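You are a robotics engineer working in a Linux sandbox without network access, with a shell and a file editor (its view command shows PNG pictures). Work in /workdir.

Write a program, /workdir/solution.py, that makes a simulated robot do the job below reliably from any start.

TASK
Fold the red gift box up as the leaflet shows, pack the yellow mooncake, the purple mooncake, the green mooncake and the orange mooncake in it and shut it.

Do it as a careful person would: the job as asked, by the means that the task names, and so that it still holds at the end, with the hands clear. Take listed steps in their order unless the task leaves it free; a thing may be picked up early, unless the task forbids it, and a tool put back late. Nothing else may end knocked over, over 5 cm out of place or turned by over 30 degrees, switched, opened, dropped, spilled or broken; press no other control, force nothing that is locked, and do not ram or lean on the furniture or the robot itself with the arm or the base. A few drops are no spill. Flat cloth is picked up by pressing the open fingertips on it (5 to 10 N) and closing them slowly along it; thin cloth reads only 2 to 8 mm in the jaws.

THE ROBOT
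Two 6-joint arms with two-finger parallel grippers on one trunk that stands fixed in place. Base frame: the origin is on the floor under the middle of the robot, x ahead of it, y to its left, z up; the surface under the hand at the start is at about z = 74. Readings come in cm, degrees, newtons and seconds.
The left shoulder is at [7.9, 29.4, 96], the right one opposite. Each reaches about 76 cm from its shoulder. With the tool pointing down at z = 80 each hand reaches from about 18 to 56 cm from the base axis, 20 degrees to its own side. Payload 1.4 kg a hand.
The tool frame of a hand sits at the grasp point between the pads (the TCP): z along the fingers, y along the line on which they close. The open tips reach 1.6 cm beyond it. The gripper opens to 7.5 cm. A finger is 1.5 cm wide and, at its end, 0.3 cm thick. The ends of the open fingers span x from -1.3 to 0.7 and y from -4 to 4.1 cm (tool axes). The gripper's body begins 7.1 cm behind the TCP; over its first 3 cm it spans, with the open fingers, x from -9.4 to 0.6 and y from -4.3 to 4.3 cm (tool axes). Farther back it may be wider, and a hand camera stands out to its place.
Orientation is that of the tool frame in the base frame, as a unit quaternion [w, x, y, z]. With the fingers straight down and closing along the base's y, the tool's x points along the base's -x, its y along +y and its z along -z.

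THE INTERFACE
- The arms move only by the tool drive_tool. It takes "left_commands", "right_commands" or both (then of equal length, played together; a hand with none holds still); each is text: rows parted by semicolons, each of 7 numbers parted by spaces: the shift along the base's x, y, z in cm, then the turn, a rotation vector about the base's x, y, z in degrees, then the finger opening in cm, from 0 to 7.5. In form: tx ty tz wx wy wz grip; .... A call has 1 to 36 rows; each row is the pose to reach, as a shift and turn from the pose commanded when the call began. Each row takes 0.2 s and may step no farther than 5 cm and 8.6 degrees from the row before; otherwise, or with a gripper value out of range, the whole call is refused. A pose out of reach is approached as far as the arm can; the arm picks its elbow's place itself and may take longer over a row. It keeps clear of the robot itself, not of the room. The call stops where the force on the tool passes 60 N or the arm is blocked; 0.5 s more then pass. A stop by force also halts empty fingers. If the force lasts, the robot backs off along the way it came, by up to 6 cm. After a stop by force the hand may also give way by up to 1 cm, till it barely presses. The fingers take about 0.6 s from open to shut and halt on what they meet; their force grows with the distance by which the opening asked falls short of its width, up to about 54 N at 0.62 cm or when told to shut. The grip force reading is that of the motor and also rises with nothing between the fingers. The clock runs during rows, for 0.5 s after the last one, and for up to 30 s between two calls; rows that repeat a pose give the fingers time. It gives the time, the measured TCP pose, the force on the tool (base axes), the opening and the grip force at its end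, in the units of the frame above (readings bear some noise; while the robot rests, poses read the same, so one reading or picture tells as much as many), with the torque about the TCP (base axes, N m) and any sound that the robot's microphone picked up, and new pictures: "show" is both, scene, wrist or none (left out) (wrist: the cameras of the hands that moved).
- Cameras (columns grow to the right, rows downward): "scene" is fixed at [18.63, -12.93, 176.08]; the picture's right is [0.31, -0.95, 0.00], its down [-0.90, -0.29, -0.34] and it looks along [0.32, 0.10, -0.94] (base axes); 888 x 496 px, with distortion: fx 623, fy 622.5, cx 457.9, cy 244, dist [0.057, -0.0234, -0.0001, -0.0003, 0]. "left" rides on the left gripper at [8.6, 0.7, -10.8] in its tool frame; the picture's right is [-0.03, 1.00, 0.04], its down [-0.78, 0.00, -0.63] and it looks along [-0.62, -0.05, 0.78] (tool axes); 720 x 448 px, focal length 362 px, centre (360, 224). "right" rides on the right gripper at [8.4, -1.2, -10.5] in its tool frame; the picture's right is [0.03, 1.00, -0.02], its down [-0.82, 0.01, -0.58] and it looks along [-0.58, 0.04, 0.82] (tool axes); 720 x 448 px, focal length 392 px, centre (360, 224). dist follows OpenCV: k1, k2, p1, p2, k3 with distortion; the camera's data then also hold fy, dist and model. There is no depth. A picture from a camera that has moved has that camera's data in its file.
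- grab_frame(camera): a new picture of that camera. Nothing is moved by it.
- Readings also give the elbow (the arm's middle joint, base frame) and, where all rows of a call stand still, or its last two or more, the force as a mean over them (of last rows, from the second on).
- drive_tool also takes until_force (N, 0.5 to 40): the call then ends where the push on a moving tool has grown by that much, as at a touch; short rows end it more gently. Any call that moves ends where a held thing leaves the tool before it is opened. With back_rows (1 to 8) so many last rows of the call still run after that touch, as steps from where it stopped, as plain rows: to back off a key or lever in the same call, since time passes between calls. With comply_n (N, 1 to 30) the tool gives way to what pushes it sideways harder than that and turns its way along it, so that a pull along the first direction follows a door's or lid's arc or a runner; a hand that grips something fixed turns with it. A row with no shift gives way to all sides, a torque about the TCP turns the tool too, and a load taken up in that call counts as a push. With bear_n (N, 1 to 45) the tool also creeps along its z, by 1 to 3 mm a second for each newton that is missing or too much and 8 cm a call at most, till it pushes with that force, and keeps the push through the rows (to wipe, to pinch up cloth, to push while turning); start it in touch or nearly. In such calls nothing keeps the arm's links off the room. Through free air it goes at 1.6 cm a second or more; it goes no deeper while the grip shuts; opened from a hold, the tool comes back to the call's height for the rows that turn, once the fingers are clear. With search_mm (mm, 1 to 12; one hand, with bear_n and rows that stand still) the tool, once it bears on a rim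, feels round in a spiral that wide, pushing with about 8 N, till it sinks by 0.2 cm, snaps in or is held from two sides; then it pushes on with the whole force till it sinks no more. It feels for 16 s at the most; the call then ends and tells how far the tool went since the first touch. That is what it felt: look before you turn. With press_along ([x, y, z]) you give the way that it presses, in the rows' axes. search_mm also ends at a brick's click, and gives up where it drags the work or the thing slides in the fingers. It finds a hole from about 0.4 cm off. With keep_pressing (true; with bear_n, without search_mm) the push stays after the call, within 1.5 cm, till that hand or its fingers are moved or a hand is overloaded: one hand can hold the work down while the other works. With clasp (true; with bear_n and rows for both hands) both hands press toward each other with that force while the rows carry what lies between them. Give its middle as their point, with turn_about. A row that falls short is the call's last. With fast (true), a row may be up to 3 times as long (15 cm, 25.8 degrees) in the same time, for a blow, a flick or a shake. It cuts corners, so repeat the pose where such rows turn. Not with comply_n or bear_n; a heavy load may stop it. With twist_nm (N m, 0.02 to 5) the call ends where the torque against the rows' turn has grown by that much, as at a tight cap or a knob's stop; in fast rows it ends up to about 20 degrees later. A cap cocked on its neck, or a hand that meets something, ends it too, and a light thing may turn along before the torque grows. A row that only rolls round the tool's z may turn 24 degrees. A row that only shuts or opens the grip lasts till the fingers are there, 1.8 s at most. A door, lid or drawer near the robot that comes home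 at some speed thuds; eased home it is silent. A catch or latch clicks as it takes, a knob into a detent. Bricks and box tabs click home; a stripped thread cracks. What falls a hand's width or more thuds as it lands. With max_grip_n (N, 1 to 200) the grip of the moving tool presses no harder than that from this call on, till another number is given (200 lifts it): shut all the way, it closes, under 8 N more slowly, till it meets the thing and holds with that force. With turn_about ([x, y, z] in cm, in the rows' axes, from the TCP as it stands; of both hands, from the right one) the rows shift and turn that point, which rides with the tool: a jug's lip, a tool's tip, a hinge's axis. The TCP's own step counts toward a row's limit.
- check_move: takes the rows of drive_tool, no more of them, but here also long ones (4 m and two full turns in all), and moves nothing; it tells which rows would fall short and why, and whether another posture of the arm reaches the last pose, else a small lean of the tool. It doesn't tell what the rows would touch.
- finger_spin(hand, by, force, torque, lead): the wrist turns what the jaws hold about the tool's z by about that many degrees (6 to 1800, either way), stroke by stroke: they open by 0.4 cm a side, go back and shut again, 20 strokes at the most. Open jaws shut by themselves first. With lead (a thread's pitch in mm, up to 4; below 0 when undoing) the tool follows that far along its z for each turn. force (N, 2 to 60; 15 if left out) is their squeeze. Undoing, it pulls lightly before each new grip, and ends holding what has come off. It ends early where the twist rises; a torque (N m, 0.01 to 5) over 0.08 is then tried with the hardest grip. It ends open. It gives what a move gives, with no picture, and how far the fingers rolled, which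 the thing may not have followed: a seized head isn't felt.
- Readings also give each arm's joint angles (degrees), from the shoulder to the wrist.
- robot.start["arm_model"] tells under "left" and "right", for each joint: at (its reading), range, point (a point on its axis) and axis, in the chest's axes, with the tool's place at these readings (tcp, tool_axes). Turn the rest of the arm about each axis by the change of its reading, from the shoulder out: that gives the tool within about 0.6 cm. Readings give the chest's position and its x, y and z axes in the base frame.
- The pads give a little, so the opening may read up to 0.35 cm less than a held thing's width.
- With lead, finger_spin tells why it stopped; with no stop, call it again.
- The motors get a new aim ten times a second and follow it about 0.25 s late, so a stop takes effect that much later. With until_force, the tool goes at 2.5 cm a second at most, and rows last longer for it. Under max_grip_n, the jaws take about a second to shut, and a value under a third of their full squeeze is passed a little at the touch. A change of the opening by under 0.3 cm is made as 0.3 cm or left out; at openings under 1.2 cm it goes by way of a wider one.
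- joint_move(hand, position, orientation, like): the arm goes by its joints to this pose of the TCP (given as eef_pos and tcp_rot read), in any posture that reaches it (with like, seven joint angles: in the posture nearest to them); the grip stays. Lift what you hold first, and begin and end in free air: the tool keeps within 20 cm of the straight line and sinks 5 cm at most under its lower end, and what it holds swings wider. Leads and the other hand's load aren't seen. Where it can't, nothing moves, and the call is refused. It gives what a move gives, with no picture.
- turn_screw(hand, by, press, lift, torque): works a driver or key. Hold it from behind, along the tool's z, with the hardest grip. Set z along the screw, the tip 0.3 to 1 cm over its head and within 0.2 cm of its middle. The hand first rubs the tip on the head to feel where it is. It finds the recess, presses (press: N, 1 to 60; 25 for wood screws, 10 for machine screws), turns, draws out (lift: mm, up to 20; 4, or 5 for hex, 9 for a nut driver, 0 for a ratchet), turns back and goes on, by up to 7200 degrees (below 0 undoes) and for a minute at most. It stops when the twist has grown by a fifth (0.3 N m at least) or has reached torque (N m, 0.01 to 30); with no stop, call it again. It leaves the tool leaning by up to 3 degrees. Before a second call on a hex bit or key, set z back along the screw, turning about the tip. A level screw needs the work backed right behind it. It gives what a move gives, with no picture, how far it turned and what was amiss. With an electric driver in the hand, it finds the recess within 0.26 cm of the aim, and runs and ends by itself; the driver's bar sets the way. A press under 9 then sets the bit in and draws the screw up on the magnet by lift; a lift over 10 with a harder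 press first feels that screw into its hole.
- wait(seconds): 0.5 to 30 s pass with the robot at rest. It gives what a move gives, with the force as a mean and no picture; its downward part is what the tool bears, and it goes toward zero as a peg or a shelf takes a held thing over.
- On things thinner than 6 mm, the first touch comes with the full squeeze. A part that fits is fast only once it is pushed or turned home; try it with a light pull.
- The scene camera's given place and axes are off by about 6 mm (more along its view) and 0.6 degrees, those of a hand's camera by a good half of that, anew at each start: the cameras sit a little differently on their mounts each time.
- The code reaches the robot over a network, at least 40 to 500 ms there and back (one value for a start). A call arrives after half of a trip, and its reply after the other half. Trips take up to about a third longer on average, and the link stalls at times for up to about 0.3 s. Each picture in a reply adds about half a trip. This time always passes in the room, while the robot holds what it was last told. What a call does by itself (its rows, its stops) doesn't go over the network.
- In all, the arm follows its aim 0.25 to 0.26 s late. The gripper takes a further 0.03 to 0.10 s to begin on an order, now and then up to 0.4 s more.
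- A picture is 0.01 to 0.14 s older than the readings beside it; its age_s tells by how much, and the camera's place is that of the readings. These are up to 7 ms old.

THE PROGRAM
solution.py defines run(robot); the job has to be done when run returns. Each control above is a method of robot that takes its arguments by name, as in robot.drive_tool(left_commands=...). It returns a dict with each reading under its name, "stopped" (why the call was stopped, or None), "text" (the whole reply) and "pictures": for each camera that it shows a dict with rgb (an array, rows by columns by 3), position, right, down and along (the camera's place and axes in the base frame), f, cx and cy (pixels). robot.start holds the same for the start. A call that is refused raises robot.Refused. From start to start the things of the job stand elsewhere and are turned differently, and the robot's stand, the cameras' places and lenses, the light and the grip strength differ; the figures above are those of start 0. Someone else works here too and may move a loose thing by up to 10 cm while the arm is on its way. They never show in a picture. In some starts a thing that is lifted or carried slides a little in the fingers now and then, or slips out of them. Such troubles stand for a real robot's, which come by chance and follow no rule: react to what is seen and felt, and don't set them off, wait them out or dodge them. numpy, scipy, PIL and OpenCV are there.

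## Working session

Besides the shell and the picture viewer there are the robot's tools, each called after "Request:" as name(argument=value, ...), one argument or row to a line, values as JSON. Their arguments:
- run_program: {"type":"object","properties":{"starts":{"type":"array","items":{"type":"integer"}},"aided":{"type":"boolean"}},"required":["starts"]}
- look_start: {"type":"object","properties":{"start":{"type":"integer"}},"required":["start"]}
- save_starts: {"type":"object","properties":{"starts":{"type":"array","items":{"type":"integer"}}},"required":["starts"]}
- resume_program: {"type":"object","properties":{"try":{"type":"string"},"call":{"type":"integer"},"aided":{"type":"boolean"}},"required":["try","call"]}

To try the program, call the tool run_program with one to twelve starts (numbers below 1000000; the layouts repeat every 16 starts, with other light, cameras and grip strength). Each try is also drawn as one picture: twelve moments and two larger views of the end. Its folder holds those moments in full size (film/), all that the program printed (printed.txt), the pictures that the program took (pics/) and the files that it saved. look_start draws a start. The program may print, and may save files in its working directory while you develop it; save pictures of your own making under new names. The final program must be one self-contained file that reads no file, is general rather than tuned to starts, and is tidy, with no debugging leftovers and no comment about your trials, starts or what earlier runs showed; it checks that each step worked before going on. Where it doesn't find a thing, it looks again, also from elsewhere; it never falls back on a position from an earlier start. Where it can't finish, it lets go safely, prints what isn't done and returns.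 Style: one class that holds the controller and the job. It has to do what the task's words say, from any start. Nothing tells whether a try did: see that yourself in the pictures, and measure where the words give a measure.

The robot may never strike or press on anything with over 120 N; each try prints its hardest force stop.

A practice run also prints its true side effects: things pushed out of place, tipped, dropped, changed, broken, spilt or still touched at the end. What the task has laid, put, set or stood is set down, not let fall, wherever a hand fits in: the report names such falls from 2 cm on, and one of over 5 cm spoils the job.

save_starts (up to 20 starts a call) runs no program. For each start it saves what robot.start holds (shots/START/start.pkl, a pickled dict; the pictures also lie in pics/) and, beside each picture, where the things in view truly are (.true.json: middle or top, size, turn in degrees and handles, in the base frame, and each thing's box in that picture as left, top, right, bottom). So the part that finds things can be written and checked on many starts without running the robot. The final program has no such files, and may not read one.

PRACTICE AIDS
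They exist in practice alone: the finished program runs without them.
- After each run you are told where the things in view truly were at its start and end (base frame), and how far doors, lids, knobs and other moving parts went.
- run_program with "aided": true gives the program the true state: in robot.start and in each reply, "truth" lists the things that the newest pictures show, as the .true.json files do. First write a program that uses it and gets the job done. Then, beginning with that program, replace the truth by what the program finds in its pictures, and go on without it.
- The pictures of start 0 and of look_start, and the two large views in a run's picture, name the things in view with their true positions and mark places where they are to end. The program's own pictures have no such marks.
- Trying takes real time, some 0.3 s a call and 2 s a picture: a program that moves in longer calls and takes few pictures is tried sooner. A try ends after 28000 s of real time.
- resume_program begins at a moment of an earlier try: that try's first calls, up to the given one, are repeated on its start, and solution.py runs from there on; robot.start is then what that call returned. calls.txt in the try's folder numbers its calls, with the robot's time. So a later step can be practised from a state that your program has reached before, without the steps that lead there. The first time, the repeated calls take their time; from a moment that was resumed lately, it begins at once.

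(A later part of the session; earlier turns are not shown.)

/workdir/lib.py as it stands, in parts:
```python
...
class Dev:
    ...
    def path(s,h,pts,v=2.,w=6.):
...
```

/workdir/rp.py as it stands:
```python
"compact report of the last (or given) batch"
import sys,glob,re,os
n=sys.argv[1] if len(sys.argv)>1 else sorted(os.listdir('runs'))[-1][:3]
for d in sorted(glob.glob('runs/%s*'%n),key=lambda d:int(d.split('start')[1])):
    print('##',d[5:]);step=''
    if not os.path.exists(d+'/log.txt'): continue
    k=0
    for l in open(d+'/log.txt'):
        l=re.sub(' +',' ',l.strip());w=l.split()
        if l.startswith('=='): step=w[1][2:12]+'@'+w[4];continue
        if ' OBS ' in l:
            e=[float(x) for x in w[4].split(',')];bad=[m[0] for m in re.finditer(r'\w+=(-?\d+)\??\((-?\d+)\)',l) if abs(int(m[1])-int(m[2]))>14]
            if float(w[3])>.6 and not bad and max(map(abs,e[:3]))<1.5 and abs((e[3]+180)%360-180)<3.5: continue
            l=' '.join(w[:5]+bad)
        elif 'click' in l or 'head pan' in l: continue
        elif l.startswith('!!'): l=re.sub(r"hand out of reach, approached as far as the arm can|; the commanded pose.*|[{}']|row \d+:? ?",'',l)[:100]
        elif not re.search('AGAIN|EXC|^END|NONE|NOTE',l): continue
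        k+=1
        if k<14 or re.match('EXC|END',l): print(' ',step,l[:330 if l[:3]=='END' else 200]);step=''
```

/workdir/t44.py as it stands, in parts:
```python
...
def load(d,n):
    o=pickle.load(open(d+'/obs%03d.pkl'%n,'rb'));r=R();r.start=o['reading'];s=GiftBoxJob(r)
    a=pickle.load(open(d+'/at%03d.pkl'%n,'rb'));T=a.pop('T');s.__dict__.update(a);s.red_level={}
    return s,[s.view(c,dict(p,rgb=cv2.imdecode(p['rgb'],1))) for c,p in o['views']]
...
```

Request:
run_program(
  starts=[80,93,8,24,40,97,102],
  aided=true,
)

```text
start 80: the program ran to its end; ended at 1900 s after 936 calls; force stops 0; side effects: moon red bean broken; picture: runs/150_start80/film.png
truly, at the start (base frame, cm): red gift box middle [41.1, 4.8, 74.2], turned -88.0 degrees; yellow mooncake middle [48.2, 31.4, 75.2], turned -49.0 degrees; red gift box inside top [41.5, 4.8, 74.3], turned -88.0 degrees; purple mooncake middle [59.1, -26.0, 75.2], turned -62.0 degrees; green mooncake middle [50.7, 41.9, 75.2], turned 158.0 degrees; orange mooncake middle [30.7, -20.9, 75.2], turned 83.0 degrees; red gift box right front ear middle [32.0, -7.8, 74.2], turned to -0.0 degrees (shut 90.0, open 0.0); red gift box right outer wall middle [41.5, -8.2, 74.2], turned to 0.0 degrees (shut 90.0, open 0.0); red gift box right wall top middle [41.6, -11.7, 74.2], turned to 0.0 degrees (shut 90.0, open 0.0); red gift box right inner wall middle [41.7, -15.1, 74.2], turned to 0.0 degrees (shut 90.0, open 0.0); red gift box front wall middle [31.6, 4.5, 74.2], turned to 0.0 degrees (shut 90.0, open 0.0); red gift box left front ear middle [31.3, 16.9, 74.2], turned to -0.0 degrees (shut 90.0, open 0.0); red gift box left wall top middle [40.6, 21.3, 74.2], turned to 0.0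 degrees (shut 90.0, open 0.0); red gift box left inner wall middle [40.5, 24.7, 74.2], turned to 0.0 degrees (shut 90.0, open 0.0); red gift box left outer wall middle [40.7, 17.8, 74.2], turned to 0.0 degrees (shut 90.0, open 0.0); red gift box right back ear middle [50.9, -7.3, 74.2], turned to 0.0 degrees (shut 90.0, open 0.0)
truly, at the end (base frame, cm): red gift box left wall top middle [44.3, 9.8, 80.5], turned to 85.8 degrees (shut 90.0, open 0.0); red gift box right wall top middle [44.2, -9.2, 80.5], turned to 93.8 degrees (shut 90.0, open 0.0); red gift box left outer wall middle [44.3, 10.2, 77.4], turned to 89.6 degrees (shut 90.0, open 0.0); red gift box right outer wall middle [44.2, -9.5, 77.4], turned to 89.6 degrees (shut 90.0, open 0.0); red gift box left inner wall middle [44.3, 9.5, 77.4], turned to 93.5 degrees (shut 90.0, open 0.0); red gift box left lid wing middle [44.3, 9.0, 77.9], turned to 89.6 degrees (shut 90.0, open 0.0); red gift box right inner wall middle [44.2, -8.8, 77.3], turned to 85.5 degrees (shut 90.0, open 0.0); red gift box right lid wing middle [44.2, -8.0, 77.9], turned to 99.3 degrees (shut 90.0, open 0.0); red gift box lid middle [44.3, 0.3, 80.3], turned to 91.5 degrees (shut 90.0, open 0.0); red gift box front wall middle [37.8, 0.4, 77.3], turned to 89.5 degrees (shut 90.0, open 0.0); red gift box tuck flap middle [38.1, 0.4, 77.2], turned to 88.1 degrees (shut 90.0, open 0.0); red gift box back wall middle [50.6, 0.3, 77.4], turned to 90.7 degrees (shut 90.0, open 0.0)
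truly, parts that move: red gift box right front ear turns from 90 (shut) to 0 (open) degrees: -0 at the start, -1.3 to 153.3 on the way, 89.6 at the end; red gift box right outer wall turns from 90 (shut) to 0 (open) degrees: 0 at the start, -0.1 to 90.5 on the way, 89.6 at the end; red gift box right wall top turns from 90 (shut) to 0 (open) degrees: 0 at the start, -0.4 to 95 on the way, 93.8 at the end; red gift box right inner wall turns from 90 (shut) to 0 (open) degrees: 0 at the start, -0.3 to 139.3 on the way, 85.5 at the end; red gift box front wall turns from 90 (shut) to 0 (open) degrees: 0 at the start, 0 to 136.3 on the way, 89.5 at the end; red gift box left front ear turns from 90 (shut) to 0 (open) degrees: -0 at the start, -2.4 to 145.7 on the way, 89.6 at the end; red gift box left wall top turns from 90 (shut) to 0 (open) degrees: 0 at the start, 0 to 91.4 on the way, 85.8 at the end; red gift box left inner wall turns from 90 (shut) to 0 (open) degrees: 0 at the start, -0.3 to 130 on the way, 93.5 at the end

start 93: the program ran to its end; ended at 1595 s after 952 calls; force stops 0; side effects: none; picture: runs/150_start93/film.png
truly, at the start (base frame, cm): red gift box middle [31.5, 10.6, 75.1], turned -76.0 degrees; yellow mooncake middle [36.3, -15.9, 76.2], turned 18.0 degrees; red gift box inside top [31.9, 10.7, 75.2], turned -76.0 degrees; purple mooncake middle [47.4, 48.1, 76.2], turned 107.0 degrees; green mooncake middle [48.5, -11.9, 76.2], turned 15.0 degrees; orange mooncake middle [40.7, 34.5, 76.2], turned 62.0 degrees; red gift box right front ear middle [25.3, -3.6, 75.1], turned to -0.0 degrees (shut 90.0, open 0.0); red gift box left wall top middle [27.6, 26.6, 75.1], turned to 0.0 degrees (shut 90.0,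 open 0.0); red gift box left inner wall middle [26.8, 30.0, 75.1], turned to 0.0 degrees (shut 90.0, open 0.0); red gift box left outer wall middle [28.4, 23.3, 75.1], turned to 0.0 degrees (shut 90.0, open 0.0); red gift box right outer wall middle [34.6, -2.0, 75.1], turned to 0.0 degrees (shut 90.0, open 0.0); red gift box right wall top middle [35.5, -5.4, 75.1], turned to 0.0 degrees (shut 90.0, open 0.0); red gift box left back ear middle [37.7, 24.9, 75.1], turned to 0.0 degrees (shut 90.0, open 0.0); red gift box left front ear middle [19.4, 20.4, 75.1], turned to -0.0 degrees (shut 90.0, open 0.0); red gift box front wall middle [22.3, 8.4, 75.1], turned to 0.0 degrees (shut 90.0, open 0.0); red gift box right inner wall middle [36.3, -8.7, 75.1], turned to 0.0 degrees (shut 90.0, open 0.0)
truly, at the end (base frame, cm): red gift box middle [46.6, -1.1, 75.1], turned -90.0 degrees; red gift box right wall top middle [46.5, -10.6, 81.3], turned to 93.6 degrees (shut 90.0, open 0.0); red gift box left wall top middle [46.6, 8.4, 81.4], turned to 91.2 degrees (shut 90.0, open 0.0); red gift box right outer wall middle [46.5, -10.9, 78.2], turned to 89.6 degrees (shut 90.0, open 0.0); red gift box right inner wall middle [46.5, -10.2, 78.2], turned to 85.7 degrees (shut 90.0, open 0.0); red gift box right lid wing middle [46.5, -9.5, 78.8], turned to 96.6 degrees (shut 90.0, open 0.0); red gift box left outer wall middle [46.6, 8.8, 78.2], turned to 89.6 degrees (shut 90.0, open 0.0); red gift box left inner wall middle [46.6, 8.1, 78.3], turned to 88.2 degrees (shut 90.0, open 0.0); red gift box left lid wing middle [46.6, 7.3, 78.8], turned to 98.1 degrees (shut 90.0, open 0.0); red gift box front wall middle [40.1, -1.0, 78.2], turned to 89.3 degrees (shut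 90.0, open 0.0); red gift box tuck flap middle [40.4, -1.0, 78.1], turned to 88.5 degrees (shut 90.0, open 0.0); red gift box lid middle [46.6, -1.1, 81.1], turned to 91.1 degrees (shut 90.0, open 0.0); red gift box back wall middle [52.9, -1.1, 78.2], turned to 91.0 degrees (shut 90.0, open 0.0)
truly, parts that move: red gift box right front ear turns from 90 (shut) to 0 (open) degrees: -0 at the start, -2.2 to 147.4 on the way, 89.6 at the end; red gift box left wall top turns from 90 (shut) to 0 (open) degrees: 0 at the start, 0 to 95 on the way, 91.2 at the end; red gift box left inner wall turns from 90 (shut) to 0 (open) degrees: 0 at the start, 0 to 140.6 on the way, 88.2 at the end; red gift box left outer wall turns from 90 (shut) to 0 (open) degrees: 0 at the start, -0.1 to 90.5 on the way, 89.6 at the end; red gift box right outer wall turns from 90 (shut) to 0 (open) degrees: 0 at the start, -0.3 to 92.1 on the way, 89.6 at the end; red gift box right wall top turns from 90 (shut) to 0 (open) degrees: 0 at the start, -0.2 to 94.9 on the way, 93.6 at the end; red gift box left back ear turns from 90 (shut) to 0 (open) degrees: 0 at the start, 0 to 152 on the way, 89.8 at the end; red gift box left front ear turns from 90 (shut) to 0 (open) degrees: -0 at the start, -1.2 to 151 on the way, 89.6 at the end

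start 8: the program ran to its end; ended at 1958 s after 1048 calls; force stops 0; side effects: none; picture: runs/150_start8/film.png
truly, at the start (base frame, cm): red gift box middle [23.3, -22.5, 73.8], turned -130.0 degrees; yellow mooncake middle [29.8, 1.9, 74.9], turned -100.0 degrees; red gift box inside top [23.6, -22.8, 74.0], turned -130.0 degrees; green mooncake middle [49.8, -13.6, 74.9], turned 99.0 degrees; orange mooncake middle [4.3, -59.7, 74.9], turned 1.0 degrees; red gift box lid middle [37.7, -34.8, 73.8], turned to -0.0 degrees (shut 90.0, open 0.0); red gift box left front ear middle [24.1, -7.0, 73.8], turned to -0.0 degrees (shut 90.0, open 0.0); red gift box right lid wing middle [30.7, -43.3, 73.8], turned to 0.0 degrees (shut 90.0, open 0.0); red gift box tuck flap middle [44.6, -40.6, 73.8], turned to -0.0 degrees (shut 90.0, open 0.0); red gift box left wall top middle [33.9, -9.9, 73.8], turned to 0.0 degrees (shut 90.0, open 0.0); red gift box back wall middle [30.6, -28.7, 73.8], turned to -0.0 degrees (shut 90.0, open 0.0); red gift box left inner wall middle [36.2, -7.3, 73.8], turned to 0.0 degrees (shut 90.0, open 0.0); red gift box left outer wall middle [31.7, -12.6, 73.8], turned to 0.0 degrees (shut 90.0, open 0.0); red gift box right back ear middle [22.5, -38.0, 73.8], turned to 0.0 degrees (shut 90.0, open 0.0); leaflet middle [54.3, -49.0, 86.9], turned -127.0 degrees; red gift box left lid wing middle [45.0, -26.4, 73.8], turned to 0.0 degrees (shut 90.0, open 0.0)
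truly, at the end (base frame, cm): red gift box right wall top middle [42.7, -13.0, 80.2], turned to 78.6 degrees (shut 90.0, open 0.0); leaflet middle [55.3, -49.4, 86.9], turned -130.0 degrees; red gift box right outer wall middle [42.7, -13.3, 77.0], turned to 89.7 degrees (shut 90.0, open 0.0); red gift box right inner wall middle [42.7, -12.6, 77.2], turned to 100.6 degrees (shut 90.0, open 0.0); red gift box right lid wing middle [42.8, -11.8, 77.6], turned to 98.3 degrees (shut 90.0, open 0.0); red gift box left wall top middle [43.6, 6.0, 80.1], turned to 88.7 degrees (shut 90.0, open 0.0); red gift box left outer wall middle [43.6, 6.3, 77.0], turned to 89.6 degrees (shut 90.0, open 0.0); red gift box lid middle [43.2, -3.5, 79.9], turned to 91.5 degrees (shut 90.0, open 0.0); red gift box left inner wall middle [43.6, 5.6, 77.0], turned to 90.6 degrees (shut 90.0, open 0.0); red gift box left lid wing middle [43.6, 4.9, 77.6], turned to 98.2 degrees (shut 90.0, open 0.0); red gift box front wall middle [36.7, -3.2, 76.9], turned to 89.5 degrees (shut 90.0, open 0.0); red gift box tuck flap middle [37.0, -3.2, 76.8], turned to 88.1 degrees (shut 90.0, open 0.0); red gift box back wall middle [49.5, -3.8, 77.0], turned to 90.6 degrees (shut 90.0, open 0.0)
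truly, parts that move: red gift box lid turns from 90 (shut) to 0 (open) degrees: -0 at the start, -6.7 to 91.5 on the way, 91.5 at the end; red gift box left front ear turns from 90 (shut) to 0 (open) degrees: -0 at the start, -2.4 to 152.1 on the way, 89.6 at the end; red gift box right lid wing turns from 90 (shut) to 0 (open) degrees: 0 at the start, 0 to 164.7 on the way, 98.3 at the end; red gift box tuck flap turns from 90 (shut) to 0 (open) degrees: -0 at the start, -0 to 115.6 on the way, 88.1 at the end; red gift box left wall top turns from 90 (shut) to 0 (open) degrees: 0 at the start, 0 to 93.4 on the way, 88.7 at the end; red gift box back wall turns from 90 (shut) to 0 (open) degrees: -0 at the start, -0 to 106.5 on the way, 90.6 at the end; red gift box left inner wall turns from 90 (shut) to 0 (open) degrees: 0 at the start, 0 to 140.8 on the way, 90.6 at the end; red gift box left outer wall turns from 90 (shut) to 0 (open) degrees: 0 at the start, -0.2 to 90.5 on the way, 89.6 at the end

start 24: the program ran to its end; ended at 2025 s after 1115 calls; force stops 0; side effects: none; picture: runs/150_start24/film.png
truly, at the start (base frame, cm): red gift box middle [23.3, -22.5, 73.8], turned -130.0 degrees; yellow mooncake middle [29.8, 1.9, 74.9], turned -100.0 degrees; red gift box inside top [23.6, -22.8, 74.0], turned -130.0 degrees; purple mooncake middle [9.1, -51.0, 74.9], turned -94.0 degrees; green mooncake middle [49.8, -13.6, 74.9], turned 99.0 degrees; orange mooncake middle [4.3, -59.7, 74.9], turned 1.0 degrees; red gift box left front ear middle [24.1, -7.0, 73.8], turned to -0.0 degrees (shut 90.0, open 0.0); red gift box left outer wall middle [31.7, -12.6, 73.8], turned to 0.0 degrees (shut 90.0, open 0.0); red gift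 box left wall top middle [33.9, -9.9, 73.8], turned to 0.0 degrees (shut 90.0, open 0.0); red gift box left inner wall middle [36.2, -7.3, 73.8], turned to 0.0 degrees (shut 90.0, open 0.0); red gift box right lid wing middle [30.7, -43.3, 73.8], turned to 0.0 degrees (shut 90.0, open 0.0); red gift box front wall middle [16.0, -16.3, 73.8], turned to 0.0 degrees (shut 90.0, open 0.0); red gift box right back ear middle [22.5, -38.0, 73.8], turned to 0.0 degrees (shut 90.0, open 0.0); red gift box lid middle [37.7, -34.8, 73.8], turned to -0.0 degrees (shut 90.0, open 0.0); red gift box back wall middle [30.6, -28.7, 73.8], turned to -0.0 degrees (shut 90.0, open 0.0); red gift box left back ear middle [38.5, -19.2, 73.8], turned to 0.0 degrees (shut 90.0, open 0.0)
truly, at the end (base frame, cm): red gift box middle [44.3, -2.2, 73.8], turned -93.0 degrees; yellow mooncake middle [42.5, -5.7, 76.3], turned 177.0 degrees; purple mooncake middle [48.1, 0.8, 75.2], turned -93.0 degrees; green mooncake middle [47.7, -6.2, 75.2], turned 87.0 degrees; orange mooncake middle [42.8, 1.2, 75.2], turned -1.0 degrees; red gift box right wall top middle [43.8, -11.7, 80.2], turned to 78.3 degrees (shut 90.0, open 0.0); leaflet middle [54.3, -49.2, 86.9], turned -128.0 degrees; red gift box right front ear middle [40.2, -11.5, 76.9], turned to 89.6 degrees (shut 90.0, open 0.0); red gift box right outer wall middle [43.8, -12.0, 77.0], turned to 89.7 degrees (shut 90.0, open 0.0); red gift box right inner wall middle [43.8, -11.3, 77.2], turned to 100.9 degrees (shut 90.0, open 0.0); red gift box right lid wing middle [43.8, -10.6, 77.6], turned to 97.3 degrees (shut 90.0, open 0.0); red gift box left wall top middle [44.8, 7.3, 80.1], turned to 94.8 degrees (shut 90.0, open 0.0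); red gift box left outer wall middle [44.8, 7.6, 77.0], turned to 89.6 degrees (shut 90.0, open 0.0); door middle [19.4, 67.8, 99.6], turned to 0.0 degrees (shut 0.0, open 100.0); red gift box left inner wall middle [44.8, 7.0, 77.0], turned to 85.4 degrees (shut 90.0, open 0.0); red gift box left lid wing middle [44.7, 6.2, 77.6], turned to 97.3 degrees (shut 90.0, open 0.0)
truly, parts that move: red gift box left front ear turns from 90 (shut) to 0 (open) degrees: -0 at the start, -1.7 to 146.2 on the way, 89.6 at the end; red gift box left outer wall turns from 90 (shut) to 0 (open) degrees: 0 at the start, -0.1 to 90.5 on the way, 89.6 at the end; red gift box left wall top turns from 90 (shut) to 0 (open) degrees: 0 at the start, -0.1 to 94.9 on the way, 94.8 at the end; red gift box left inner wall turns from 90 (shut) to 0 (open) degrees: 0 at the start, -0.2 to 140.6 on the way, 85.4 at the end; red gift box right lid wing turns from 90 (shut) to 0 (open) degrees: 0 at the start, -3 to 166.4 on the way, 97.3 at the end; red gift box front wall turns from 90 (shut) to 0 (open) degrees: 0 at the start, -0.6 to 134.6 on the way, 89.3 at the end; red gift box right back ear turns from 90 (shut) to 0 (open) degrees: 0 at the start, 0 to 145.4 on the way, 89.6 at the end; red gift box lid turns from 90 (shut) to 0 (open) degrees: -0 at the start, -8.7 to 91.1 on the way, 91.1 at the end
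In trying to move the orange mooncake aside, the orange mooncake cannot be picked up.

start 40: the program ran to its end; ended at 2119 s after 1146 calls; force stops 0; side effects: none; picture: runs/150_start40/film.png
truly, at the start (base frame, cm): red gift box middle [23.3, -22.5, 73.8], turned -130.0 degrees; yellow mooncake middle [29.8, 1.9, 74.9], turned -100.0 degrees; red gift box inside top [23.6, -22.7, 74.0], turned -130.0 degrees; purple mooncake middle [9.1, -51.0, 74.9], turned -94.0 degrees; green mooncake middle [49.8, -13.6, 74.9], turned 99.0 degrees; orange mooncake middle [4.3, -59.7, 74.9], turned 1.0 degrees; red gift box left front ear middle [24.1, -7.0, 73.8], turned to -0.0 degrees (shut 90.0, open 0.0); red gift box back wall middle [30.6, -28.7, 73.8], turned to -0.0 degrees (shut 90.0, open 0.0); red gift box lid middle [37.7, -34.7, 73.8], turned to -0.0 degrees (shut 90.0, open 0.0); red gift box right lid wing middle [30.7, -43.3, 73.8], turned to 0.0 degrees (shut 90.0, open 0.0); red gift box right back ear middle [22.5, -38.0, 73.8], turned to 0.0 degrees (shut 90.0, open 0.0); red gift box left wall top middle [33.9, -9.9, 73.8], turned to 0.0 degrees (shut 90.0, open 0.0); red gift box left inner wall middle [36.2, -7.3, 73.8], turned to 0.0 degrees (shut 90.0, open 0.0); red gift box left outer wall middle [31.7, -12.6, 73.8], turned to 0.0 degrees (shut 90.0, open 0.0); red gift box tuck flap middle [44.6, -40.6, 73.8], turned to -0.0 degrees (shut 90.0, open 0.0); red gift box right outer wall middle [14.9, -32.4, 73.8], turned to 0.0 degrees (shut 90.0, open 0.0)
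truly, at the end (base frame, cm): red gift box middle [43.8, -2.0, 73.8], turned -91.0 degrees; red gift box right wall top middle [43.6, -11.5, 80.2], turned to 74.7 degrees (shut 90.0, open 0.0); leaflet middle [55.7, -49.8, 86.9], turned -131.0 degrees; red gift box right outer wall middle [43.6, -11.9, 77.0], turned to 89.8 degrees (shut 90.0, open 0.0); red gift box right inner wall middle [43.6, -11.2, 77.2], turned to 104.5 degrees (shut 90.0, open 0.0); red gift box right lid wing middle [43.7, -10.5, 77.5], turned to 95.8 degrees (shut 90.0, open 0.0); red gift box left wall top middle [44.0, 7.5, 80.1], turned to 89.9 degrees (shut 90.0, open 0.0); red gift box left outer wall middle [44.0, 7.8, 77.0], turned to 89.6 degrees (shut 90.0, open 0.0); door middle [19.4, 67.8, 99.6], turned to 0.0 degrees (shut 0.0, open 100.0); red gift box left inner wall middle [44.0, 7.1, 77.0], turned to 89.4 degrees (shut 90.0, open 0.0); red gift box left lid wing middle [44.0, 6.4, 77.5], turned to 95.8 degrees (shut 90.0, open 0.0); red gift box lid middle [43.9, -2.0, 79.9], turned to 91.5 degrees (shut 90.0, open 0.0); red gift box front wall middle [37.4, -1.9, 76.9], turned to 89.4 degrees (shut 90.0, open 0.0); red gift box tuck flap middle [37.7, -1.9, 76.8], turned to 88.1 degrees (shut 90.0, open 0.0); red gift box back wall middle [50.2, -2.2, 77.0], turned to 90.6 degrees (shut 90.0, open 0.0)
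truly, parts that move: red gift box left front ear turns from 90 (shut) to 0 (open) degrees: -0 at the start, -2.3 to 149.9 on the way, 89.6 at the end; red gift box back wall turns from 90 (shut) to 0 (open) degrees: -0 at the start, -0.4 to 111.2 on the way, 90.6 at the end; red gift box lid turns from 90 (shut) to 0 (open) degrees: -0 at the start, -6.6 to 91.5 on the way, 91.5 at the end; red gift box right lid wing turns from 90 (shut) to 0 (open) degrees: 0 at the start, -3.1 to 165.6 on the way, 95.8 at the end; red gift box right back ear turns from 90 (shut) to 0 (open) degrees: 0 at the start, 0 to 144.5 on the way, 90 at the end; red gift box left wall top turns from 90 (shut) to 0 (open) degrees: 0 at the start, 0 to 93.8 on the way, 89.9 at the end; red gift box left inner wall turns from 90 (shut) to 0 (open) degrees: 0 at the start, -0.2 to 140.3 on the way, 89.4 at the end; red gift box left outer wall turns from 90 (shut) to 0 (open) degrees: 0 at the start, -0.1 to 90.5 on the way, 89.6 at the end
In trying to move the orange mooncake aside, the orange mooncake cannot be picked up.

start 97: the program ran to its end; ended at 2306 s after 1202 calls; force stops 0; side effects: none; picture: runs/150_start97/film.png
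truly, at the start (base frame, cm): red gift box middle [30.5, -1.2, 73.3], turned -144.0 degrees; yellow mooncake middle [48.1, -42.2, 74.3], turned -24.0 degrees; red gift box inside top [30.7, -1.5, 73.5], turned -144.0 degrees; purple mooncake middle [36.5, 33.5, 74.3], turned 79.0 degrees; green mooncake middle [40.3, -34.8, 74.3], turned 64.0 degrees; orange mooncake middle [59.5, 36.4, 74.3], turned -41.0 degrees; red gift box lid middle [41.7, -16.5, 73.3], turned to -0.0 degrees (shut 90.0, open 0.0); red gift box back wall middle [36.2, -8.9, 73.3], turned to -0.0 degrees (shut 90.0, open 0.0); red gift box right lid wing middle [32.9, -23.1, 73.3], turned to 0.0 degrees (shut 90.0, open 0.0); red gift box right back ear middle [26.1, -16.1, 73.3], turned to 0.0 degrees (shut 90.0, open 0.0); red gift box left front ear middle [34.9, 13.7, 73.3], turned to -0.0 degrees (shut 90.0, open 0.0); red gift box tuck flap middle [47.0, -23.7, 73.3], turned to -0.0 degrees (shut 90.0, open 0.0); red gift box front wall middle [24.9, 6.5, 73.3], turned to 0.0 degrees (shut 90.0, open 0.0); red gift box left lid wing middle [50.7, -10.0, 73.3], turned to 0.0 degrees (shut 90.0, open 0.0); red gift box left back ear middle [46.0, -1.5, 73.3], turned to 0.0 degrees (shut 90.0, open 0.0); red gift box right outer wall middle [20.0, -8.9, 73.3], turned to 0.0 degrees (shut 90.0, open 0.0)
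truly, at the end (base frame, cm): red gift box middle [46.9, 5.2, 73.3], turned -87.0 degrees; yellow mooncake middle [50.6, 1.7, 74.6], turned 3.0 degrees; red gift box inside top [47.3, 5.2, 73.5], turned -87.0 degrees; purple mooncake middle [44.8, 8.7, 74.6], turned 3.0 degrees; green mooncake middle [45.2, 1.6, 74.6], turned 3.0 degrees; orange mooncake middle [50.2, 8.9, 74.6], turned -87.0 degrees; red gift box left wall top middle [46.4, 14.7, 79.6], turned to 93.5 degrees (shut 90.0, open 0.0); red gift box left outer wall middle [46.4, 15.0, 76.5], turned to 89.6 degrees (shut 90.0, open 0.0); red gift box left inner wall middle [46.4, 14.3, 76.5], turned to 85.8 degrees (shut 90.0, open 0.0); red gift box left lid wing middle [46.5, 13.4, 77.1], turned to 100.2 degrees (shut 90.0, open 0.0); red gift box front wall middle [40.5, 4.8, 76.5], turned to 89.4 degrees (shut 90.0, open 0.0); red gift box lid middle [47.0, 5.2, 79.4], turned to 91.5 degrees (shut 90.0, open 0.0); red gift box tuck flap middle [40.8, 4.8, 76.4], turned to 88.1 degrees (shut 90.0, open 0.0); red gift box right wall top middle [47.4, -4.4, 79.6], turned to 91.2 degrees (shut 90.0, open 0.0); red gift box right outer wall middle [47.4, -4.7, 76.5], turned to 89.6 degrees (shut 90.0, open 0.0); red gift box right inner wall middle [47.4, -4.0, 76.5], turned to 88.2 degrees (shut 90.0, open 0.0)
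truly, parts that move: red gift box lid turns from 90 (shut) to 0 (open) degrees: -0 at the start, -3.3 to 91.5 on the way, 91.5 at the end; red gift box back wall turns from 90 (shut) to 0 (open) degrees: -0 at the start, -0.7 to 122.5 on the way, 90.6 at the end; red gift box right lid wing turns from 90 (shut) to 0 (open) degrees: 0 at the start, -1.2 to 166.8 on the way, 97.3 at the end; red gift box right back ear turns from 90 (shut) to 0 (open) degrees: 0 at the start, 0 to 156.9 on the way, 89.6 at the end; red gift box left front ear turns from 90 (shut) to 0 (open) degrees: -0 at the start, -2.5 to 146.2 on the way, 89.6 at the end; red gift box tuck flap turns from 90 (shut) to 0 (open) degrees: -0 at the start, -0 to 115.3 on the way, 88.1 at the end; red gift box front wall turns from 90 (shut) to 0 (open) degrees: 0 at the start, 0 to 136.4 on the way, 89.4 at the end; red gift box left lid wing turns from 90 (shut) to 0 (open) degrees: 0 at the start, -3.4 to 167.7 on the way, 100.2 at the end

start 102: the program ran to its end; ended at 1593 s after 959 calls; force stops 0; side effects: none; picture: runs/150_start102/film.png
truly, at the start (base frame, cm): red gift box middle [45.2, 13.5, 73.2], turned -53.0 degrees; yellow mooncake middle [69.6, -20.7, 74.2], turned 40.0 degrees; red gift box inside top [45.5, 13.8, 73.4], turned -53.0 degrees; purple mooncake middle [53.0, 46.9, 74.2], turned -135.0 degrees; green mooncake middle [58.6, -10.8, 74.2], turned 88.0 degrees; orange mooncake middle [39.5, 40.7, 74.2], turned -163.0 degrees; red gift box left wall top middle [35.2, 26.6, 73.2], turned to 0.0 degrees (shut 90.0, open 0.0); red gift box left outer wall middle [37.3, 23.8, 73.2], turned to 0.0 degrees (shut 90.0, open 0.0); red gift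 box left front ear middle [30.2, 17.6, 73.2], turned to -0.0 degrees (shut 90.0, open 0.0); red gift box left inner wall middle [33.1, 29.3, 73.2], turned to 0.0 degrees (shut 90.0, open 0.0); red gift box left back ear middle [45.2, 29.1, 73.2], turned to 0.0 degrees (shut 90.0, open 0.0); red gift box front wall middle [37.6, 7.7, 73.2], turned to 0.0 degrees (shut 90.0, open 0.0); red gift box back wall middle [52.8, 19.4, 73.2], turned to -0.0 degrees (shut 90.0, open 0.0); red gift box left lid wing middle [53.6, 33.9, 73.2], turned to 0.0 degrees (shut 90.0, open 0.0); red gift box lid middle [60.2, 25.1, 73.2], turned to -0.0 degrees (shut 90.0, open 0.0); red gift box right front ear middle [45.2, -2.0, 73.2], turned to -0.0 degrees (shut 90.0, open 0.0)
truly, at the end (base frame, cm): red gift box middle [44.9, 2.8, 73.2], turned -91.0 degrees; yellow mooncake middle [43.1, -0.6, 74.5], turned -1.0 degrees; red gift box inside top [45.3, 2.8, 73.4], turned -91.0 degrees; purple mooncake middle [43.2, 6.3, 74.5], turned 179.0 degrees; green mooncake middle [48.4, -0.7, 74.5], turned 89.0 degrees; orange mooncake middle [48.5, 6.4, 74.5], turned 179.0 degrees; red gift box left wall top middle [45.1, 12.3, 79.5], turned to 93.6 degrees (shut 90.0, open 0.0); red gift box left outer wall middle [45.1, 12.7, 76.4], turned to 89.6 degrees (shut 90.0, open 0.0); red gift box left inner wall middle [45.1, 11.9, 76.4], turned to 85.7 degrees (shut 90.0, open 0.0); red gift box left lid wing middle [45.1, 11.2, 77.0], turned to 96.8 degrees (shut 90.0, open 0.0); red gift box right wall top middle [44.8, -6.7, 79.5], turned to 92.5 degrees (shut 90.0, open 0.0); red gift box right outer wall middle [44.8, -7.0, 76.4], turned to 89.6 degrees (shut 90.0, open 0.0); red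 gift box right inner wall middle [44.8, -6.3, 76.4], turned to 86.9 degrees (shut 90.0, open 0.0); red gift box right lid wing middle [44.8, -5.7, 77.0], turned to 95.6 degrees (shut 90.0, open 0.0); red gift box right back ear middle [48.3, -6.8, 76.2], turned to 89.6 degrees (shut 90.0, open 0.0); red gift box front wall middle [38.5, 2.9, 76.4], turned to 89.4 degrees (shut 90.0, open 0.0)
truly, parts that move: red gift box left wall top turns from 90 (shut) to 0 (open) degrees: 0 at the start, 0 to 94.8 on the way, 93.6 at the end; red gift box left outer wall turns from 90 (shut) to 0 (open) degrees: 0 at the start, -0.9 to 90.9 on the way, 89.6 at the end; red gift box left front ear turns from 90 (shut) to 0 (open) degrees: -0 at the start, -2.8 to 150.8 on the way, 89.6 at the end; red gift box left inner wall turns from 90 (shut) to 0 (open) degrees: 0 at the start, -0.1 to 133.4 on the way, 85.7 at the end; red gift box left back ear turns from 90 (shut) to 0 (open) degrees: 0 at the start, 0 to 148 on the way, 89.6 at the end; red gift box front wall turns from 90 (shut) to 0 (open) degrees: 0 at the start, 0 to 136.6 on the way, 89.4 at the end; red gift box back wall turns from 90 (shut) to 0 (open) degrees: -0 at the start, -0 to 120.3 on the way, 90.7 at the end; red gift box left lid wing turns from 90 (shut) to 0 (open) degrees: 0 at the start, -1.4 to 162.1 on the way, 96.8 at the end
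```

```bash
cd /workdir; cp -r src src_150; python3 rp.py 150 | grep -v "MEAS.*NONE\|stops so far': [0-9]*}$\|held thing left" | cut -c1-210 | head -60; grep -n -B8 -A4 "crack" runs/150_start80/log.txt | cut -c1-130 | head -40
```

```text
## 150_start8
   !! right : "(the arm cant take that pose from this posture; short by 0.0 cm and 6.0 degrees)"
  clear_hand@1044 END 1048 t1958 box(43.2 -3.5 73.8 -3 t0) yel[-1.6 -3.5 1.4] gre[3.6 -3.7 1.4] ora[-1.9 3.4 1.4] lid=92 lfe=90 rlw=98 tf=88 lwt=89 bw=91 liw=91 low=90 rbe=90 llw=98 fw=90 lbe=90 row=90 rwt=79 r
## 150_start24
  survey()@0 3 OBS l 0.47 0.3,-0.2,-0.1,-1.2
   7 OBS l 0.60 0.4,-0.3,-0.1,-1.1
   24 OBS s 0.58 -0.2,-0.5,0.3,-1.0
   NOTE 149 the orange mooncake cannot be picked up
   NOTE refind 153
   161 OBS ls 0.58 -0.3,-0.2,0.3,-1.1
   -- move the orange mooncake aside 161 AGAIN1
   !! right : "(the arm cant take that pose from this posture; short by 0.0 cm and 6.0 degrees)"
  clear_hand@1110 END 1115 t2024 box(44.3 -2.2 73.8 -3 t0) yel[-1.6 -3.6 2.5] pur[3.6 3.2 1.4] gre[3.6 -3.8 1.4] ora[-1.7 3.3 1.4] lfe=90 low=90 lwt=95 liw=85 rlw=97 fw=89 rbe=90 lid=91 bw=91 lbe=90 row=90 rwt=
## 150_start40
  survey()@0 7 OBS l 0.59 -0.2,-0.1,0.4,-1.3
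   16 OBS r 0.60 -0.3,-0.5,0.2,-1.0
   NOTE 133 the orange mooncake cannot be picked up
   NOTE refind 137
   -- move the orange mooncake aside 145 AGAIN1
  clear_hand@1142 END 1146 t2119 box(43.8 -2.0 73.8 -1 t0) yel[3.6 3.7 1.4] pur[-1.6 -3.4 1.4] gre[3.6 -3.4 1.4] ora[-1.2 3.1 2.6] lfe=90 bw=91 lid=92 rlw=96 rbe=90 lwt=90 liw=89 low=90 tf=88 row=90 fw=89 lbe=9
## 150_start80
  pack_cakes@547 !! heard: crack
  clear_hand@932 END 936 t1899 box(44.2 0.3 74.2 0 t0) yel[-1.8 3.6 1.3] pur[3.5 -3.6 1.3] gre[3.6 3.6 1.3] ora[-1.8 -3.3 1.3] rfe=90 row=90 rwt=94 riw=86 fw=90 lfe=90 lwt=86 liw=94 low=90 rbe=90 lbe=90 bw=91 l
## 150_start93
  clear_hand@948 END 952 t1595 box(46.6 -1.1 75.1 0 t0) yel[3.4 -3.7 1.4] pur[3.5 3.3 1.4] gre[-2.0 -3.2 1.4] ora[-1.9 3.6 1.4] rfe=90 lwt=91 liw=88 low=90 row=90 rwt=94 lbe=90 lfe=90 fw=89 riw=86 llw=98 bw=91 
## 150_start97
  clear_hand@1198 END 1202 t2306 box(46.9 5.2 73.3 3 t0) yel[3.5 -3.7 1.3] pur[-1.9 3.6 1.3] gre[-1.9 -3.5 1.3] ora[3.5 3.5 1.3] lid=92 bw=91 rlw=97 rbe=90 lfe=90 tf=88 fw=89 llw=100 lbe=90 row=90 low=90 lwt=94
## 150_start102
   542 OBS rs 0.80 0.2,-0.2,0.1,-0.6 llw=22?(-0)
   567 OBS rs 0.78 -0.3,-0.8,-0.1,0.0 llw=22?(6)
   579 OBS rs 0.83 -0.2,-0.5,-0.0,0.0 llw=22?(6)
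  clear_hand@955 END 959 t1592 box(44.9 2.8 73.2 -1 t0) yel[-1.7 -3.4 1.3] pur[-1.8 3.5 1.3] gre[3.6 -3.4 1.3] ora[3.5 3.7 1.3] lwt=94 low=90 lfe=90 liw=86 lbe=90 fw=89 bw=91 llw=97 lid=91 rfe=90 row=90 tf=88 r
585- 603 nip r 1.3,37.4,0.8 e -0.2,-0.0,-0.1 w5.3  arm:-0.6 
586- 604 nip r 1.3,37.4,0.8 e -0.2,-0.0,-0.1 w5.2  arm:-0.6 
587- 605 nip r 1.3,37.4,0.8 e -0.2,-0.0,-0.1 w5.2  arm:-0.6 
588- 606 nip r 1.3,37.4,0.8 e -0.2,-0.0,-0.1 w5.2  arm:-0.6 
589- 607 nip r 1.3,37.4,0.8 e -0.2,-0.0,-0.1 w5.2  arm:-0.6 
590- 608 nip r 1.3,37.4,0.8 e -0.2,-0.0,-0.1 w5.2  arm:-0.6 
591- 609 nip r 1.3,37.4,0.8 e -0.2,-0.0,-0.1 w5.1  arm:-0.6 
592- 610 nip r 1.3,37.4,0.8 e -0.2,-0.0,-0.1 w5.2  arm:-0.6 
593:   !! {'heard': 'crack'}
594- 611 nip r 1.4,37.4,0.9 e -0.1,0.0,-0.1 w5.1  arm:-0.6 
595- 612 nip r 1.4,37.4,0.9 e -0.1,0.0,-0.1 w5.1  arm:-0.6 
596- 613 nip r 1.4,37.4,0.9 e -0.1,0.0,-0.1 w5.1  arm:-0.7 
597- 614 nip r 1.4,37.4,0.9 e -0.1,0.0,-0.1 w5.0  arm:-0.7 
```

```bash
cd /workdir; grep -n "yel\[" runs/150_start24/log.txt | cut -c1-170 | head -8; grep -n "ora\[" runs/150_start40/log.txt | cut -c1-170 | head; grep -c " nip " runs/150_start*/log.txt; grep " nip \| pick .*t[0-9]" runs/150_start80/log.txt | awk '{printf "%s ", ($2=="nip"? $7 : "\n" $1 " " $3 " " $7 " " $8 " " $10 $11 " ||")}' | cut -c1-220
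```

```text
876: 909 put r -1.3,3.7,4.8 e 0.1,0.1,0.0 w5.2   yel[-1.0 -3.7 5.2]
878: 911 put r -2.5,3.7,4.2 e -0.1,0.2,-0.2 w5.2   yel[-2.2 -4.0 4.4]
880: 913 put r -2.3,3.5,1.9 e 0.2,-0.1,0.6 w5.2  arm:-1.3 table:0.1 yel[-1.7 -3.8 2.5]
1068:END 1115 t2024 box(44.3 -2.2 73.8 -3 t0) yel[-1.6 -3.6 2.5] pur[3.6 3.2 1.4] gre[3.6 -3.8 1.4] ora[-1.7 3.3 1.4] lfe=90 low=90 lwt=95 liw=85 rlw=97 fw=89 rbe=90 lid=
836: 870 put r -1.1,-3.6,4.8 e 0.1,-0.1,0.0 w5.1   ora[-0.4 3.1 4.4]
841: 875 put r -2.1,-3.3,4.3 e 0.2,0.2,-0.0 w5.1  arm:0.4 ora[-1.4 2.8 3.8]
844: 878 put r -2.4,-3.7,2.2 e -0.1,-0.3,0.9 w5.1  arm:-2.5 table:0.1 ora[-1.4 3.3 2.5]
1096:END 1146 t2119 box(43.8 -2.0 73.8 -1 t0) yel[3.6 3.7 1.4] pur[-1.6 -3.4 1.4] gre[3.6 -3.4 1.4] ora[-1.2 3.1 2.6] lfe=90 bw=91 lid=92 rlw=96 rbe=90 lwt=90 liw=89 low=
runs/150_start102/log.txt:81
runs/150_start24/log.txt:73
runs/150_start40/log.txt:83
runs/150_start8/log.txt:79
runs/150_start80/log.txt:89
runs/150_start93/log.txt:69
runs/150_start97/log.txt:60
w5.9 w5.6 w5.6 w5.6 w5.6 w5.5 w5.5 w5.5 w5.5 w5.5 w5.4 w5.4 w5.4 w5.4 w5.4 w5.3 w5.3 w5.3 w5.3 w5.3 w5.3 
68 r w5.2 g1.4 pur(59.1-26.6 || w5.9 w5.4 w5.3 w5.3 w5.3 w5.3 w5.3 w5.2 
104 l w5.3 g2.5 yel(48.231.4 || w5.7 w5.4 w5.3 w5.3 w5.3 w5.3 w5.3 
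137 r w5.2 g1.9 ora(31.1-20.9 || w5.9 w5.4 w5.4 w5.4 w5.3 w5.3 w5.3 w5.2 
566 l w5.2 g2.2 gre(50.442.0 || w5.7 w5.4 w5.3 w5.3 w5.3 w5.3 w5.3 w5.2 w5.2 w5.2 w5.2 w5.2 w5.1 w5.2 w5.1 w5.1 w5.1 w5.0 w5.0 w5.0 w5.0 w5.0 w4.9 w4.9 w4.9 w4.9 w4.9 w4.8 w4.8 
627 r w3.6 g5.1 pur(48.2-34.5 || w5.7 w5.4 w5.3 w5.3 w5.3 w5.3 w5.3 w5.2 
664 l w5.2 g2.4 yel(41.349.8 || w5.9 w5.4 w5.4 w5.3 w5.3 w5.3 w5.3 w5.2 
712 r w5.2 g1.5 ora(44.5-46.3 || 
```

```bash
cd /workdir; sed -n 866,890p runs/150_start24/log.txt | cut -c1-150 | grep -v " nip "; sed -n 822,856p runs/150_start40/log.txt | cut -c1-150 | grep -v " nip \|settle"; python3 - <<'EOF'
import pickle,glob
for r,c in (('150_start24','yellow'),('150_start40','orange')):
    f=sorted(glob.glob('runs/%s/at*.pkl'%r),key=lambda x:int(x.split('at')[-1][:-4]))[-1]
    import sys;sys.path.insert(0,'.')
    d=pickle.load(open(f,'rb'));print({k:v for k,v in d['T'][c+' mooncake'].items() if k in('centre','size','yaw','tilt')})
EOF
ls runs/150_start24/pics | tail -60 | grep png | tr '\n' ' '
```

```text
 897 pick r -42.5,59.4,5.8 e 0.0,-0.0,-0.0 w5.2 g3.6  arm:0.2 yel(10.4 -72.1 78.9 95 t0)
 898 travel l -11.9,7.1,17.8 e 0.0,-0.4,-0.2 w7.4  leaf:-0.5 ora(41.7 -4.2 75.2 10 t0)
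 901 OBS ls 0.92 0.2,-0.5,0.2,-0.5 fw=88 bw=88 lfe=90 lbe=90 low=89 lwt=87(91) liw=93(89) rfe=90 rbe=90 rlw=7 row=89 rwt=87(81) riw=93(98) 0.1s
 902 travel l -5.6,42.9,23.1 e -0.3,-0.0,-0.0 w7.4  leaf:-1.5 
 904 travel r -2.0,3.6,8.2 e -0.6,0.1,-0.4 w5.2   yel(42.5 -11.3 82.4 -172 t1)
 905 settle r -1.2,3.4,8.5 e 0.2,-0.1,-0.1 w5.2   yel(43.3 -10.9 82.5 -172 t2)
 906 settle r -1.1,3.5,8.4 e 0.3,-0.1,-0.1 w5.2   
 907 settle r -1.3,3.6,8.4 e 0.1,0.1,-0.2 w5.2   yel(43.2 -11.2 82.4 -172 t1)
 908 settle r -1.4,3.7,8.4 e -0.1,0.2,-0.1 w5.2   
 909 put r -1.3,3.7,4.8 e 0.1,0.1,0.0 w5.2   yel[-1.0 -3.7 5.2]
 910 settle r -1.3,3.5,4.8 e 0.1,-0.0,0.0 w5.2   
 911 put r -2.5,3.7,4.2 e -0.1,0.2,-0.2 w5.2   yel[-2.2 -4.0 4.4]
 912 settle r -2.4,3.5,4.4 e 0.1,-0.1,-0.0 w5.2   
 913 put r -2.3,3.5,1.9 e 0.2,-0.1,0.6 w5.2  arm:-1.3 table:0.1 yel[-1.7 -3.8 2.5]
 914 settle r -2.3,3.5,1.8 e 0.2,-0.1,0.5 w5.2  arm:-1.3 table:0.1 
 915 settle r -2.3,3.4,1.8 e 0.1,-0.1,0.5 w5.2  arm:-1.3 table:0.1 
 916 settle r -2.2,3.4,1.3 e 0.3,-0.2,0.1 w5.2  arm:-1.3 table:0.1 
 917 settle r -2.2,3.3,1.3 e 0.2,-0.2,0.1 w5.2  arm:-1.3 table:0.1 
 918 put r -1.5,3.6,0.9 e -0.8,0.0,-0.3 w5.2  arm:-2.2 table:0.0 
 919 settle r -1.5,3.6,1.0 e -0.7,0.1,-0.2 w5.2  arm:-2.2 table:0.0 
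 920 settle r -1.4,3.7,1.0 e -0.6,0.1,-0.2 w5.2  arm:-2.2 table:0.0 
 921 settle r -1.3,3.7,1.0 e -0.6,0.1,-0.2 w5.2  arm:-2.2 table:0.0 
 922 settle r -1.3,3.6,1.0 e -0.5,0.1,-0.2 w5.2  arm:-2.2 table:0.0 
 923 put r -0.8,3.6,0.3 e -0.0,0.1,-0.3 w5.2  arm:-2.0 table:-0.6 
 857 pick r -46.9,46.6,5.4 e 0.1,0.1,0.0 w5.1 g3.6  arm:-0.3 ora(4.4 -60.2 79.1 2 t0)
 858 travel l -11.9,7.1,17.9 e 0.0,-0.4,-0.1 w7.5  leaf:-0.5 yel(46.8 -3.5 75.2 -168 t0)
 860 OBS ls 0.90 0.4,-0.4,0.2,-0.5 fw=88 bw=88 lfe=90 lbe=90 low=89 lwt=87(91) liw=93(88) rfe=90 rbe=90 rlw=6 row=89 rwt=87(81) riw=93 0.1s
 861 travel l -3.7,43.4,23.2 e -0.3,-0.1,0.1 w7.5  leaf:-1.5 
   !! {'stopped': 'stopped in row 21 (right hand): the held thing left the tool; the commanded pose is now the measured one'}
 864 travel r -1.5,-3.3,8.1 e -0.3,0.2,-0.5 w5.1   ora(42.4 -4.9 81.4 13 t1)
 870 put r -1.1,-3.6,4.8 e 0.1,-0.1,0.0 w5.1   ora[-0.4 3.1 4.4]
 875 put r -2.1,-3.3,4.3 e 0.2,0.2,-0.0 w5.1  arm:0.4 ora[-1.4 2.8 3.8]
 878 put r -2.4,-3.7,2.2 e -0.1,-0.3,0.9 w5.1  arm:-2.5 table:0.1 ora[-1.4 3.3 2.5]
 883 put r -1.5,-3.4,0.8 e -0.9,0.1,-0.3 w5.1  arm:-2.4 table:-0.0 
 888 put r -0.4,-3.3,0.6 e 0.2,0.1,0.1 w5.1  arm:-2.2 table:-0.7 box(44.5 -7.6 73.8 10 t0) yel(47.4 -3.4 75.2 -169 t0)
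 889 put r -0.3,-3.4,0.2 e 0.4,0.1,-0.3 w6.0  arm:-1.8 table:-0.7 
 890 put r -0.8,-3.3,8.9 e 0.5,0.2,-0.6 w6.0  arm:-2.4 table:0.2 
{'centre': [42.5, -5.7, 76.3], 'size': [5.2, 5.2, 2.5], 'yaw': 177.0, 'tilt': 30}
{'centre': [42.7, 1.1, 76.4], 'size': [5.2, 5.2, 2.5], 'yaw': -1.0, 'tilt': 33}
744_left.png 745_scene.png 779_right.png 780_scene.png 782_right.png 788_right.png 801_left.png 802_scene.png 823_right.png 826_right.png 832_right.png 850_left.png 851_scene.png 869_right.png 871_right.png 877_right.png 891_left.png 892_scene.png 922_right.png 924_right.png 930_right.png 947_left.png 948_scene.png 975_right.png 977_left.png 978_scene.png 984_left.png 985_scene.png 998_left.png 999_scene.png 
```

```bash
cd /workdir; for r in runs/150_* runs/141_start8[345] runs/141_start9[0125]; do python3 - $r <<'EOF'
import sys,re
L=open(sys.argv[1]+'/log.txt').read().split('\n');S={}
for l in L:
    for n,x,y,z in re.findall(r'(\w{3})\[(\S+) (\S+) (\S+)\]',l):
        S.setdefault(n,[]).append('%s/%s'%(x,z))
print(sys.argv[1][5:].replace('start',''),' | '.join(' '.join(v[-4:]) for v in S.values()))
EOF
done | cut -c1-190
```

```text
150_102 3.5/1.3 3.5/1.3 | 3.5/1.3 3.6/1.3 | -1.8/1.3 -1.8/1.3 | -1.7/1.3 -1.7/1.3
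150_24 3.7/1.4 3.6/1.4 | 3.4/1.4 3.6/1.4 | -2.0/4.3 -1.9/1.6 -1.6/1.4 -1.7/1.4 | -1.0/5.2 -2.2/4.4 -1.7/2.5 -1.6/2.5
150_40 2.7/1.6 3.6/1.5 3.6/1.4 3.6/1.4 | 3.6/1.4 3.6/1.4 | -0.4/4.4 -1.4/3.8 -1.4/2.5 -1.2/2.6 | -1.6/1.4 -1.6/1.4
150_8 3.5/1.4 3.3/1.4 | 3.7/1.4 3.6/1.4 | -1.7/2.8 -1.6/1.4 -1.6/1.4 -1.9/1.4 | -3.2/2.5 -1.6/2.6 -1.5/1.4 -1.6/1.4
150_80 3.6/1.3 3.6/1.3 | 3.6/1.3 3.5/1.3 | -1.7/1.3 -1.8/1.3 | -1.8/1.3 -1.8/1.3
150_93 3.5/1.4 3.5/1.4 | 2.2/1.7 3.5/1.8 3.6/1.4 3.4/1.4 | -2.8/4.6 -3.0/1.6 -1.9/1.5 -1.9/1.4 | -1.8/1.4 -2.0/1.4
150_97 2.1/1.3 3.6/1.5 3.5/1.3 3.5/1.3 | 2.8/2.0 3.5/1.6 3.5/1.3 | -1.9/1.3 -1.9/1.3 | -1.9/1.3 -1.9/1.3
141_83 2.4/1.5 3.4/1.5 3.4/1.5 3.4/1.5 | 3.4/1.5 3.4/1.5 | -2.1/1.5 -2.2/1.5 | -3.4/4.8 -3.3/2.1 -2.1/1.7 -2.1/1.5
141_84 2.2/1.7 3.6/1.4 3.6/1.3 3.6/1.3 | 3.6/1.3 3.6/1.3 | -2.9/4.7 -3.0/2.0 -1.7/1.7 -1.7/1.3 | -1.7/1.3 -1.7/1.3
141_85 3.4/1.3 3.5/1.3 | 3.3/1.3 3.2/1.3 | -2.4/1.3 -2.3/1.3 | -2.5/1.3 -2.6/1.3
141_90 3.7/1.3 3.5/1.3 | 3.5/1.3 3.5/1.3 | -1.7/1.3 -1.7/1.3 | -1.6/1.3 -1.7/1.3
141_91 3.6/1.3 3.5/1.3 | 2.1/1.6 3.5/1.4 3.5/1.3 3.5/1.3 | -3.3/4.4 -3.2/1.5 -1.8/1.4 -1.8/1.3 | -1.8/1.3 -1.8/1.3
141_92 2.2/1.5 3.6/1.6 3.6/1.4 3.6/1.4 | 2.1/1.6 3.5/1.5 3.6/1.4 | -1.8/1.4 -1.7/1.4 | -1.7/1.4 -1.8/1.4
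141_95 2.1/1.6 3.4/1.5 3.4/1.4 3.3/1.4 | 3.3/1.4 3.2/1.4 | -3.4/4.7 -3.4/1.8 -2.4/1.9 -2.5/1.4 | -2.4/1.4 -2.5/1.4
```

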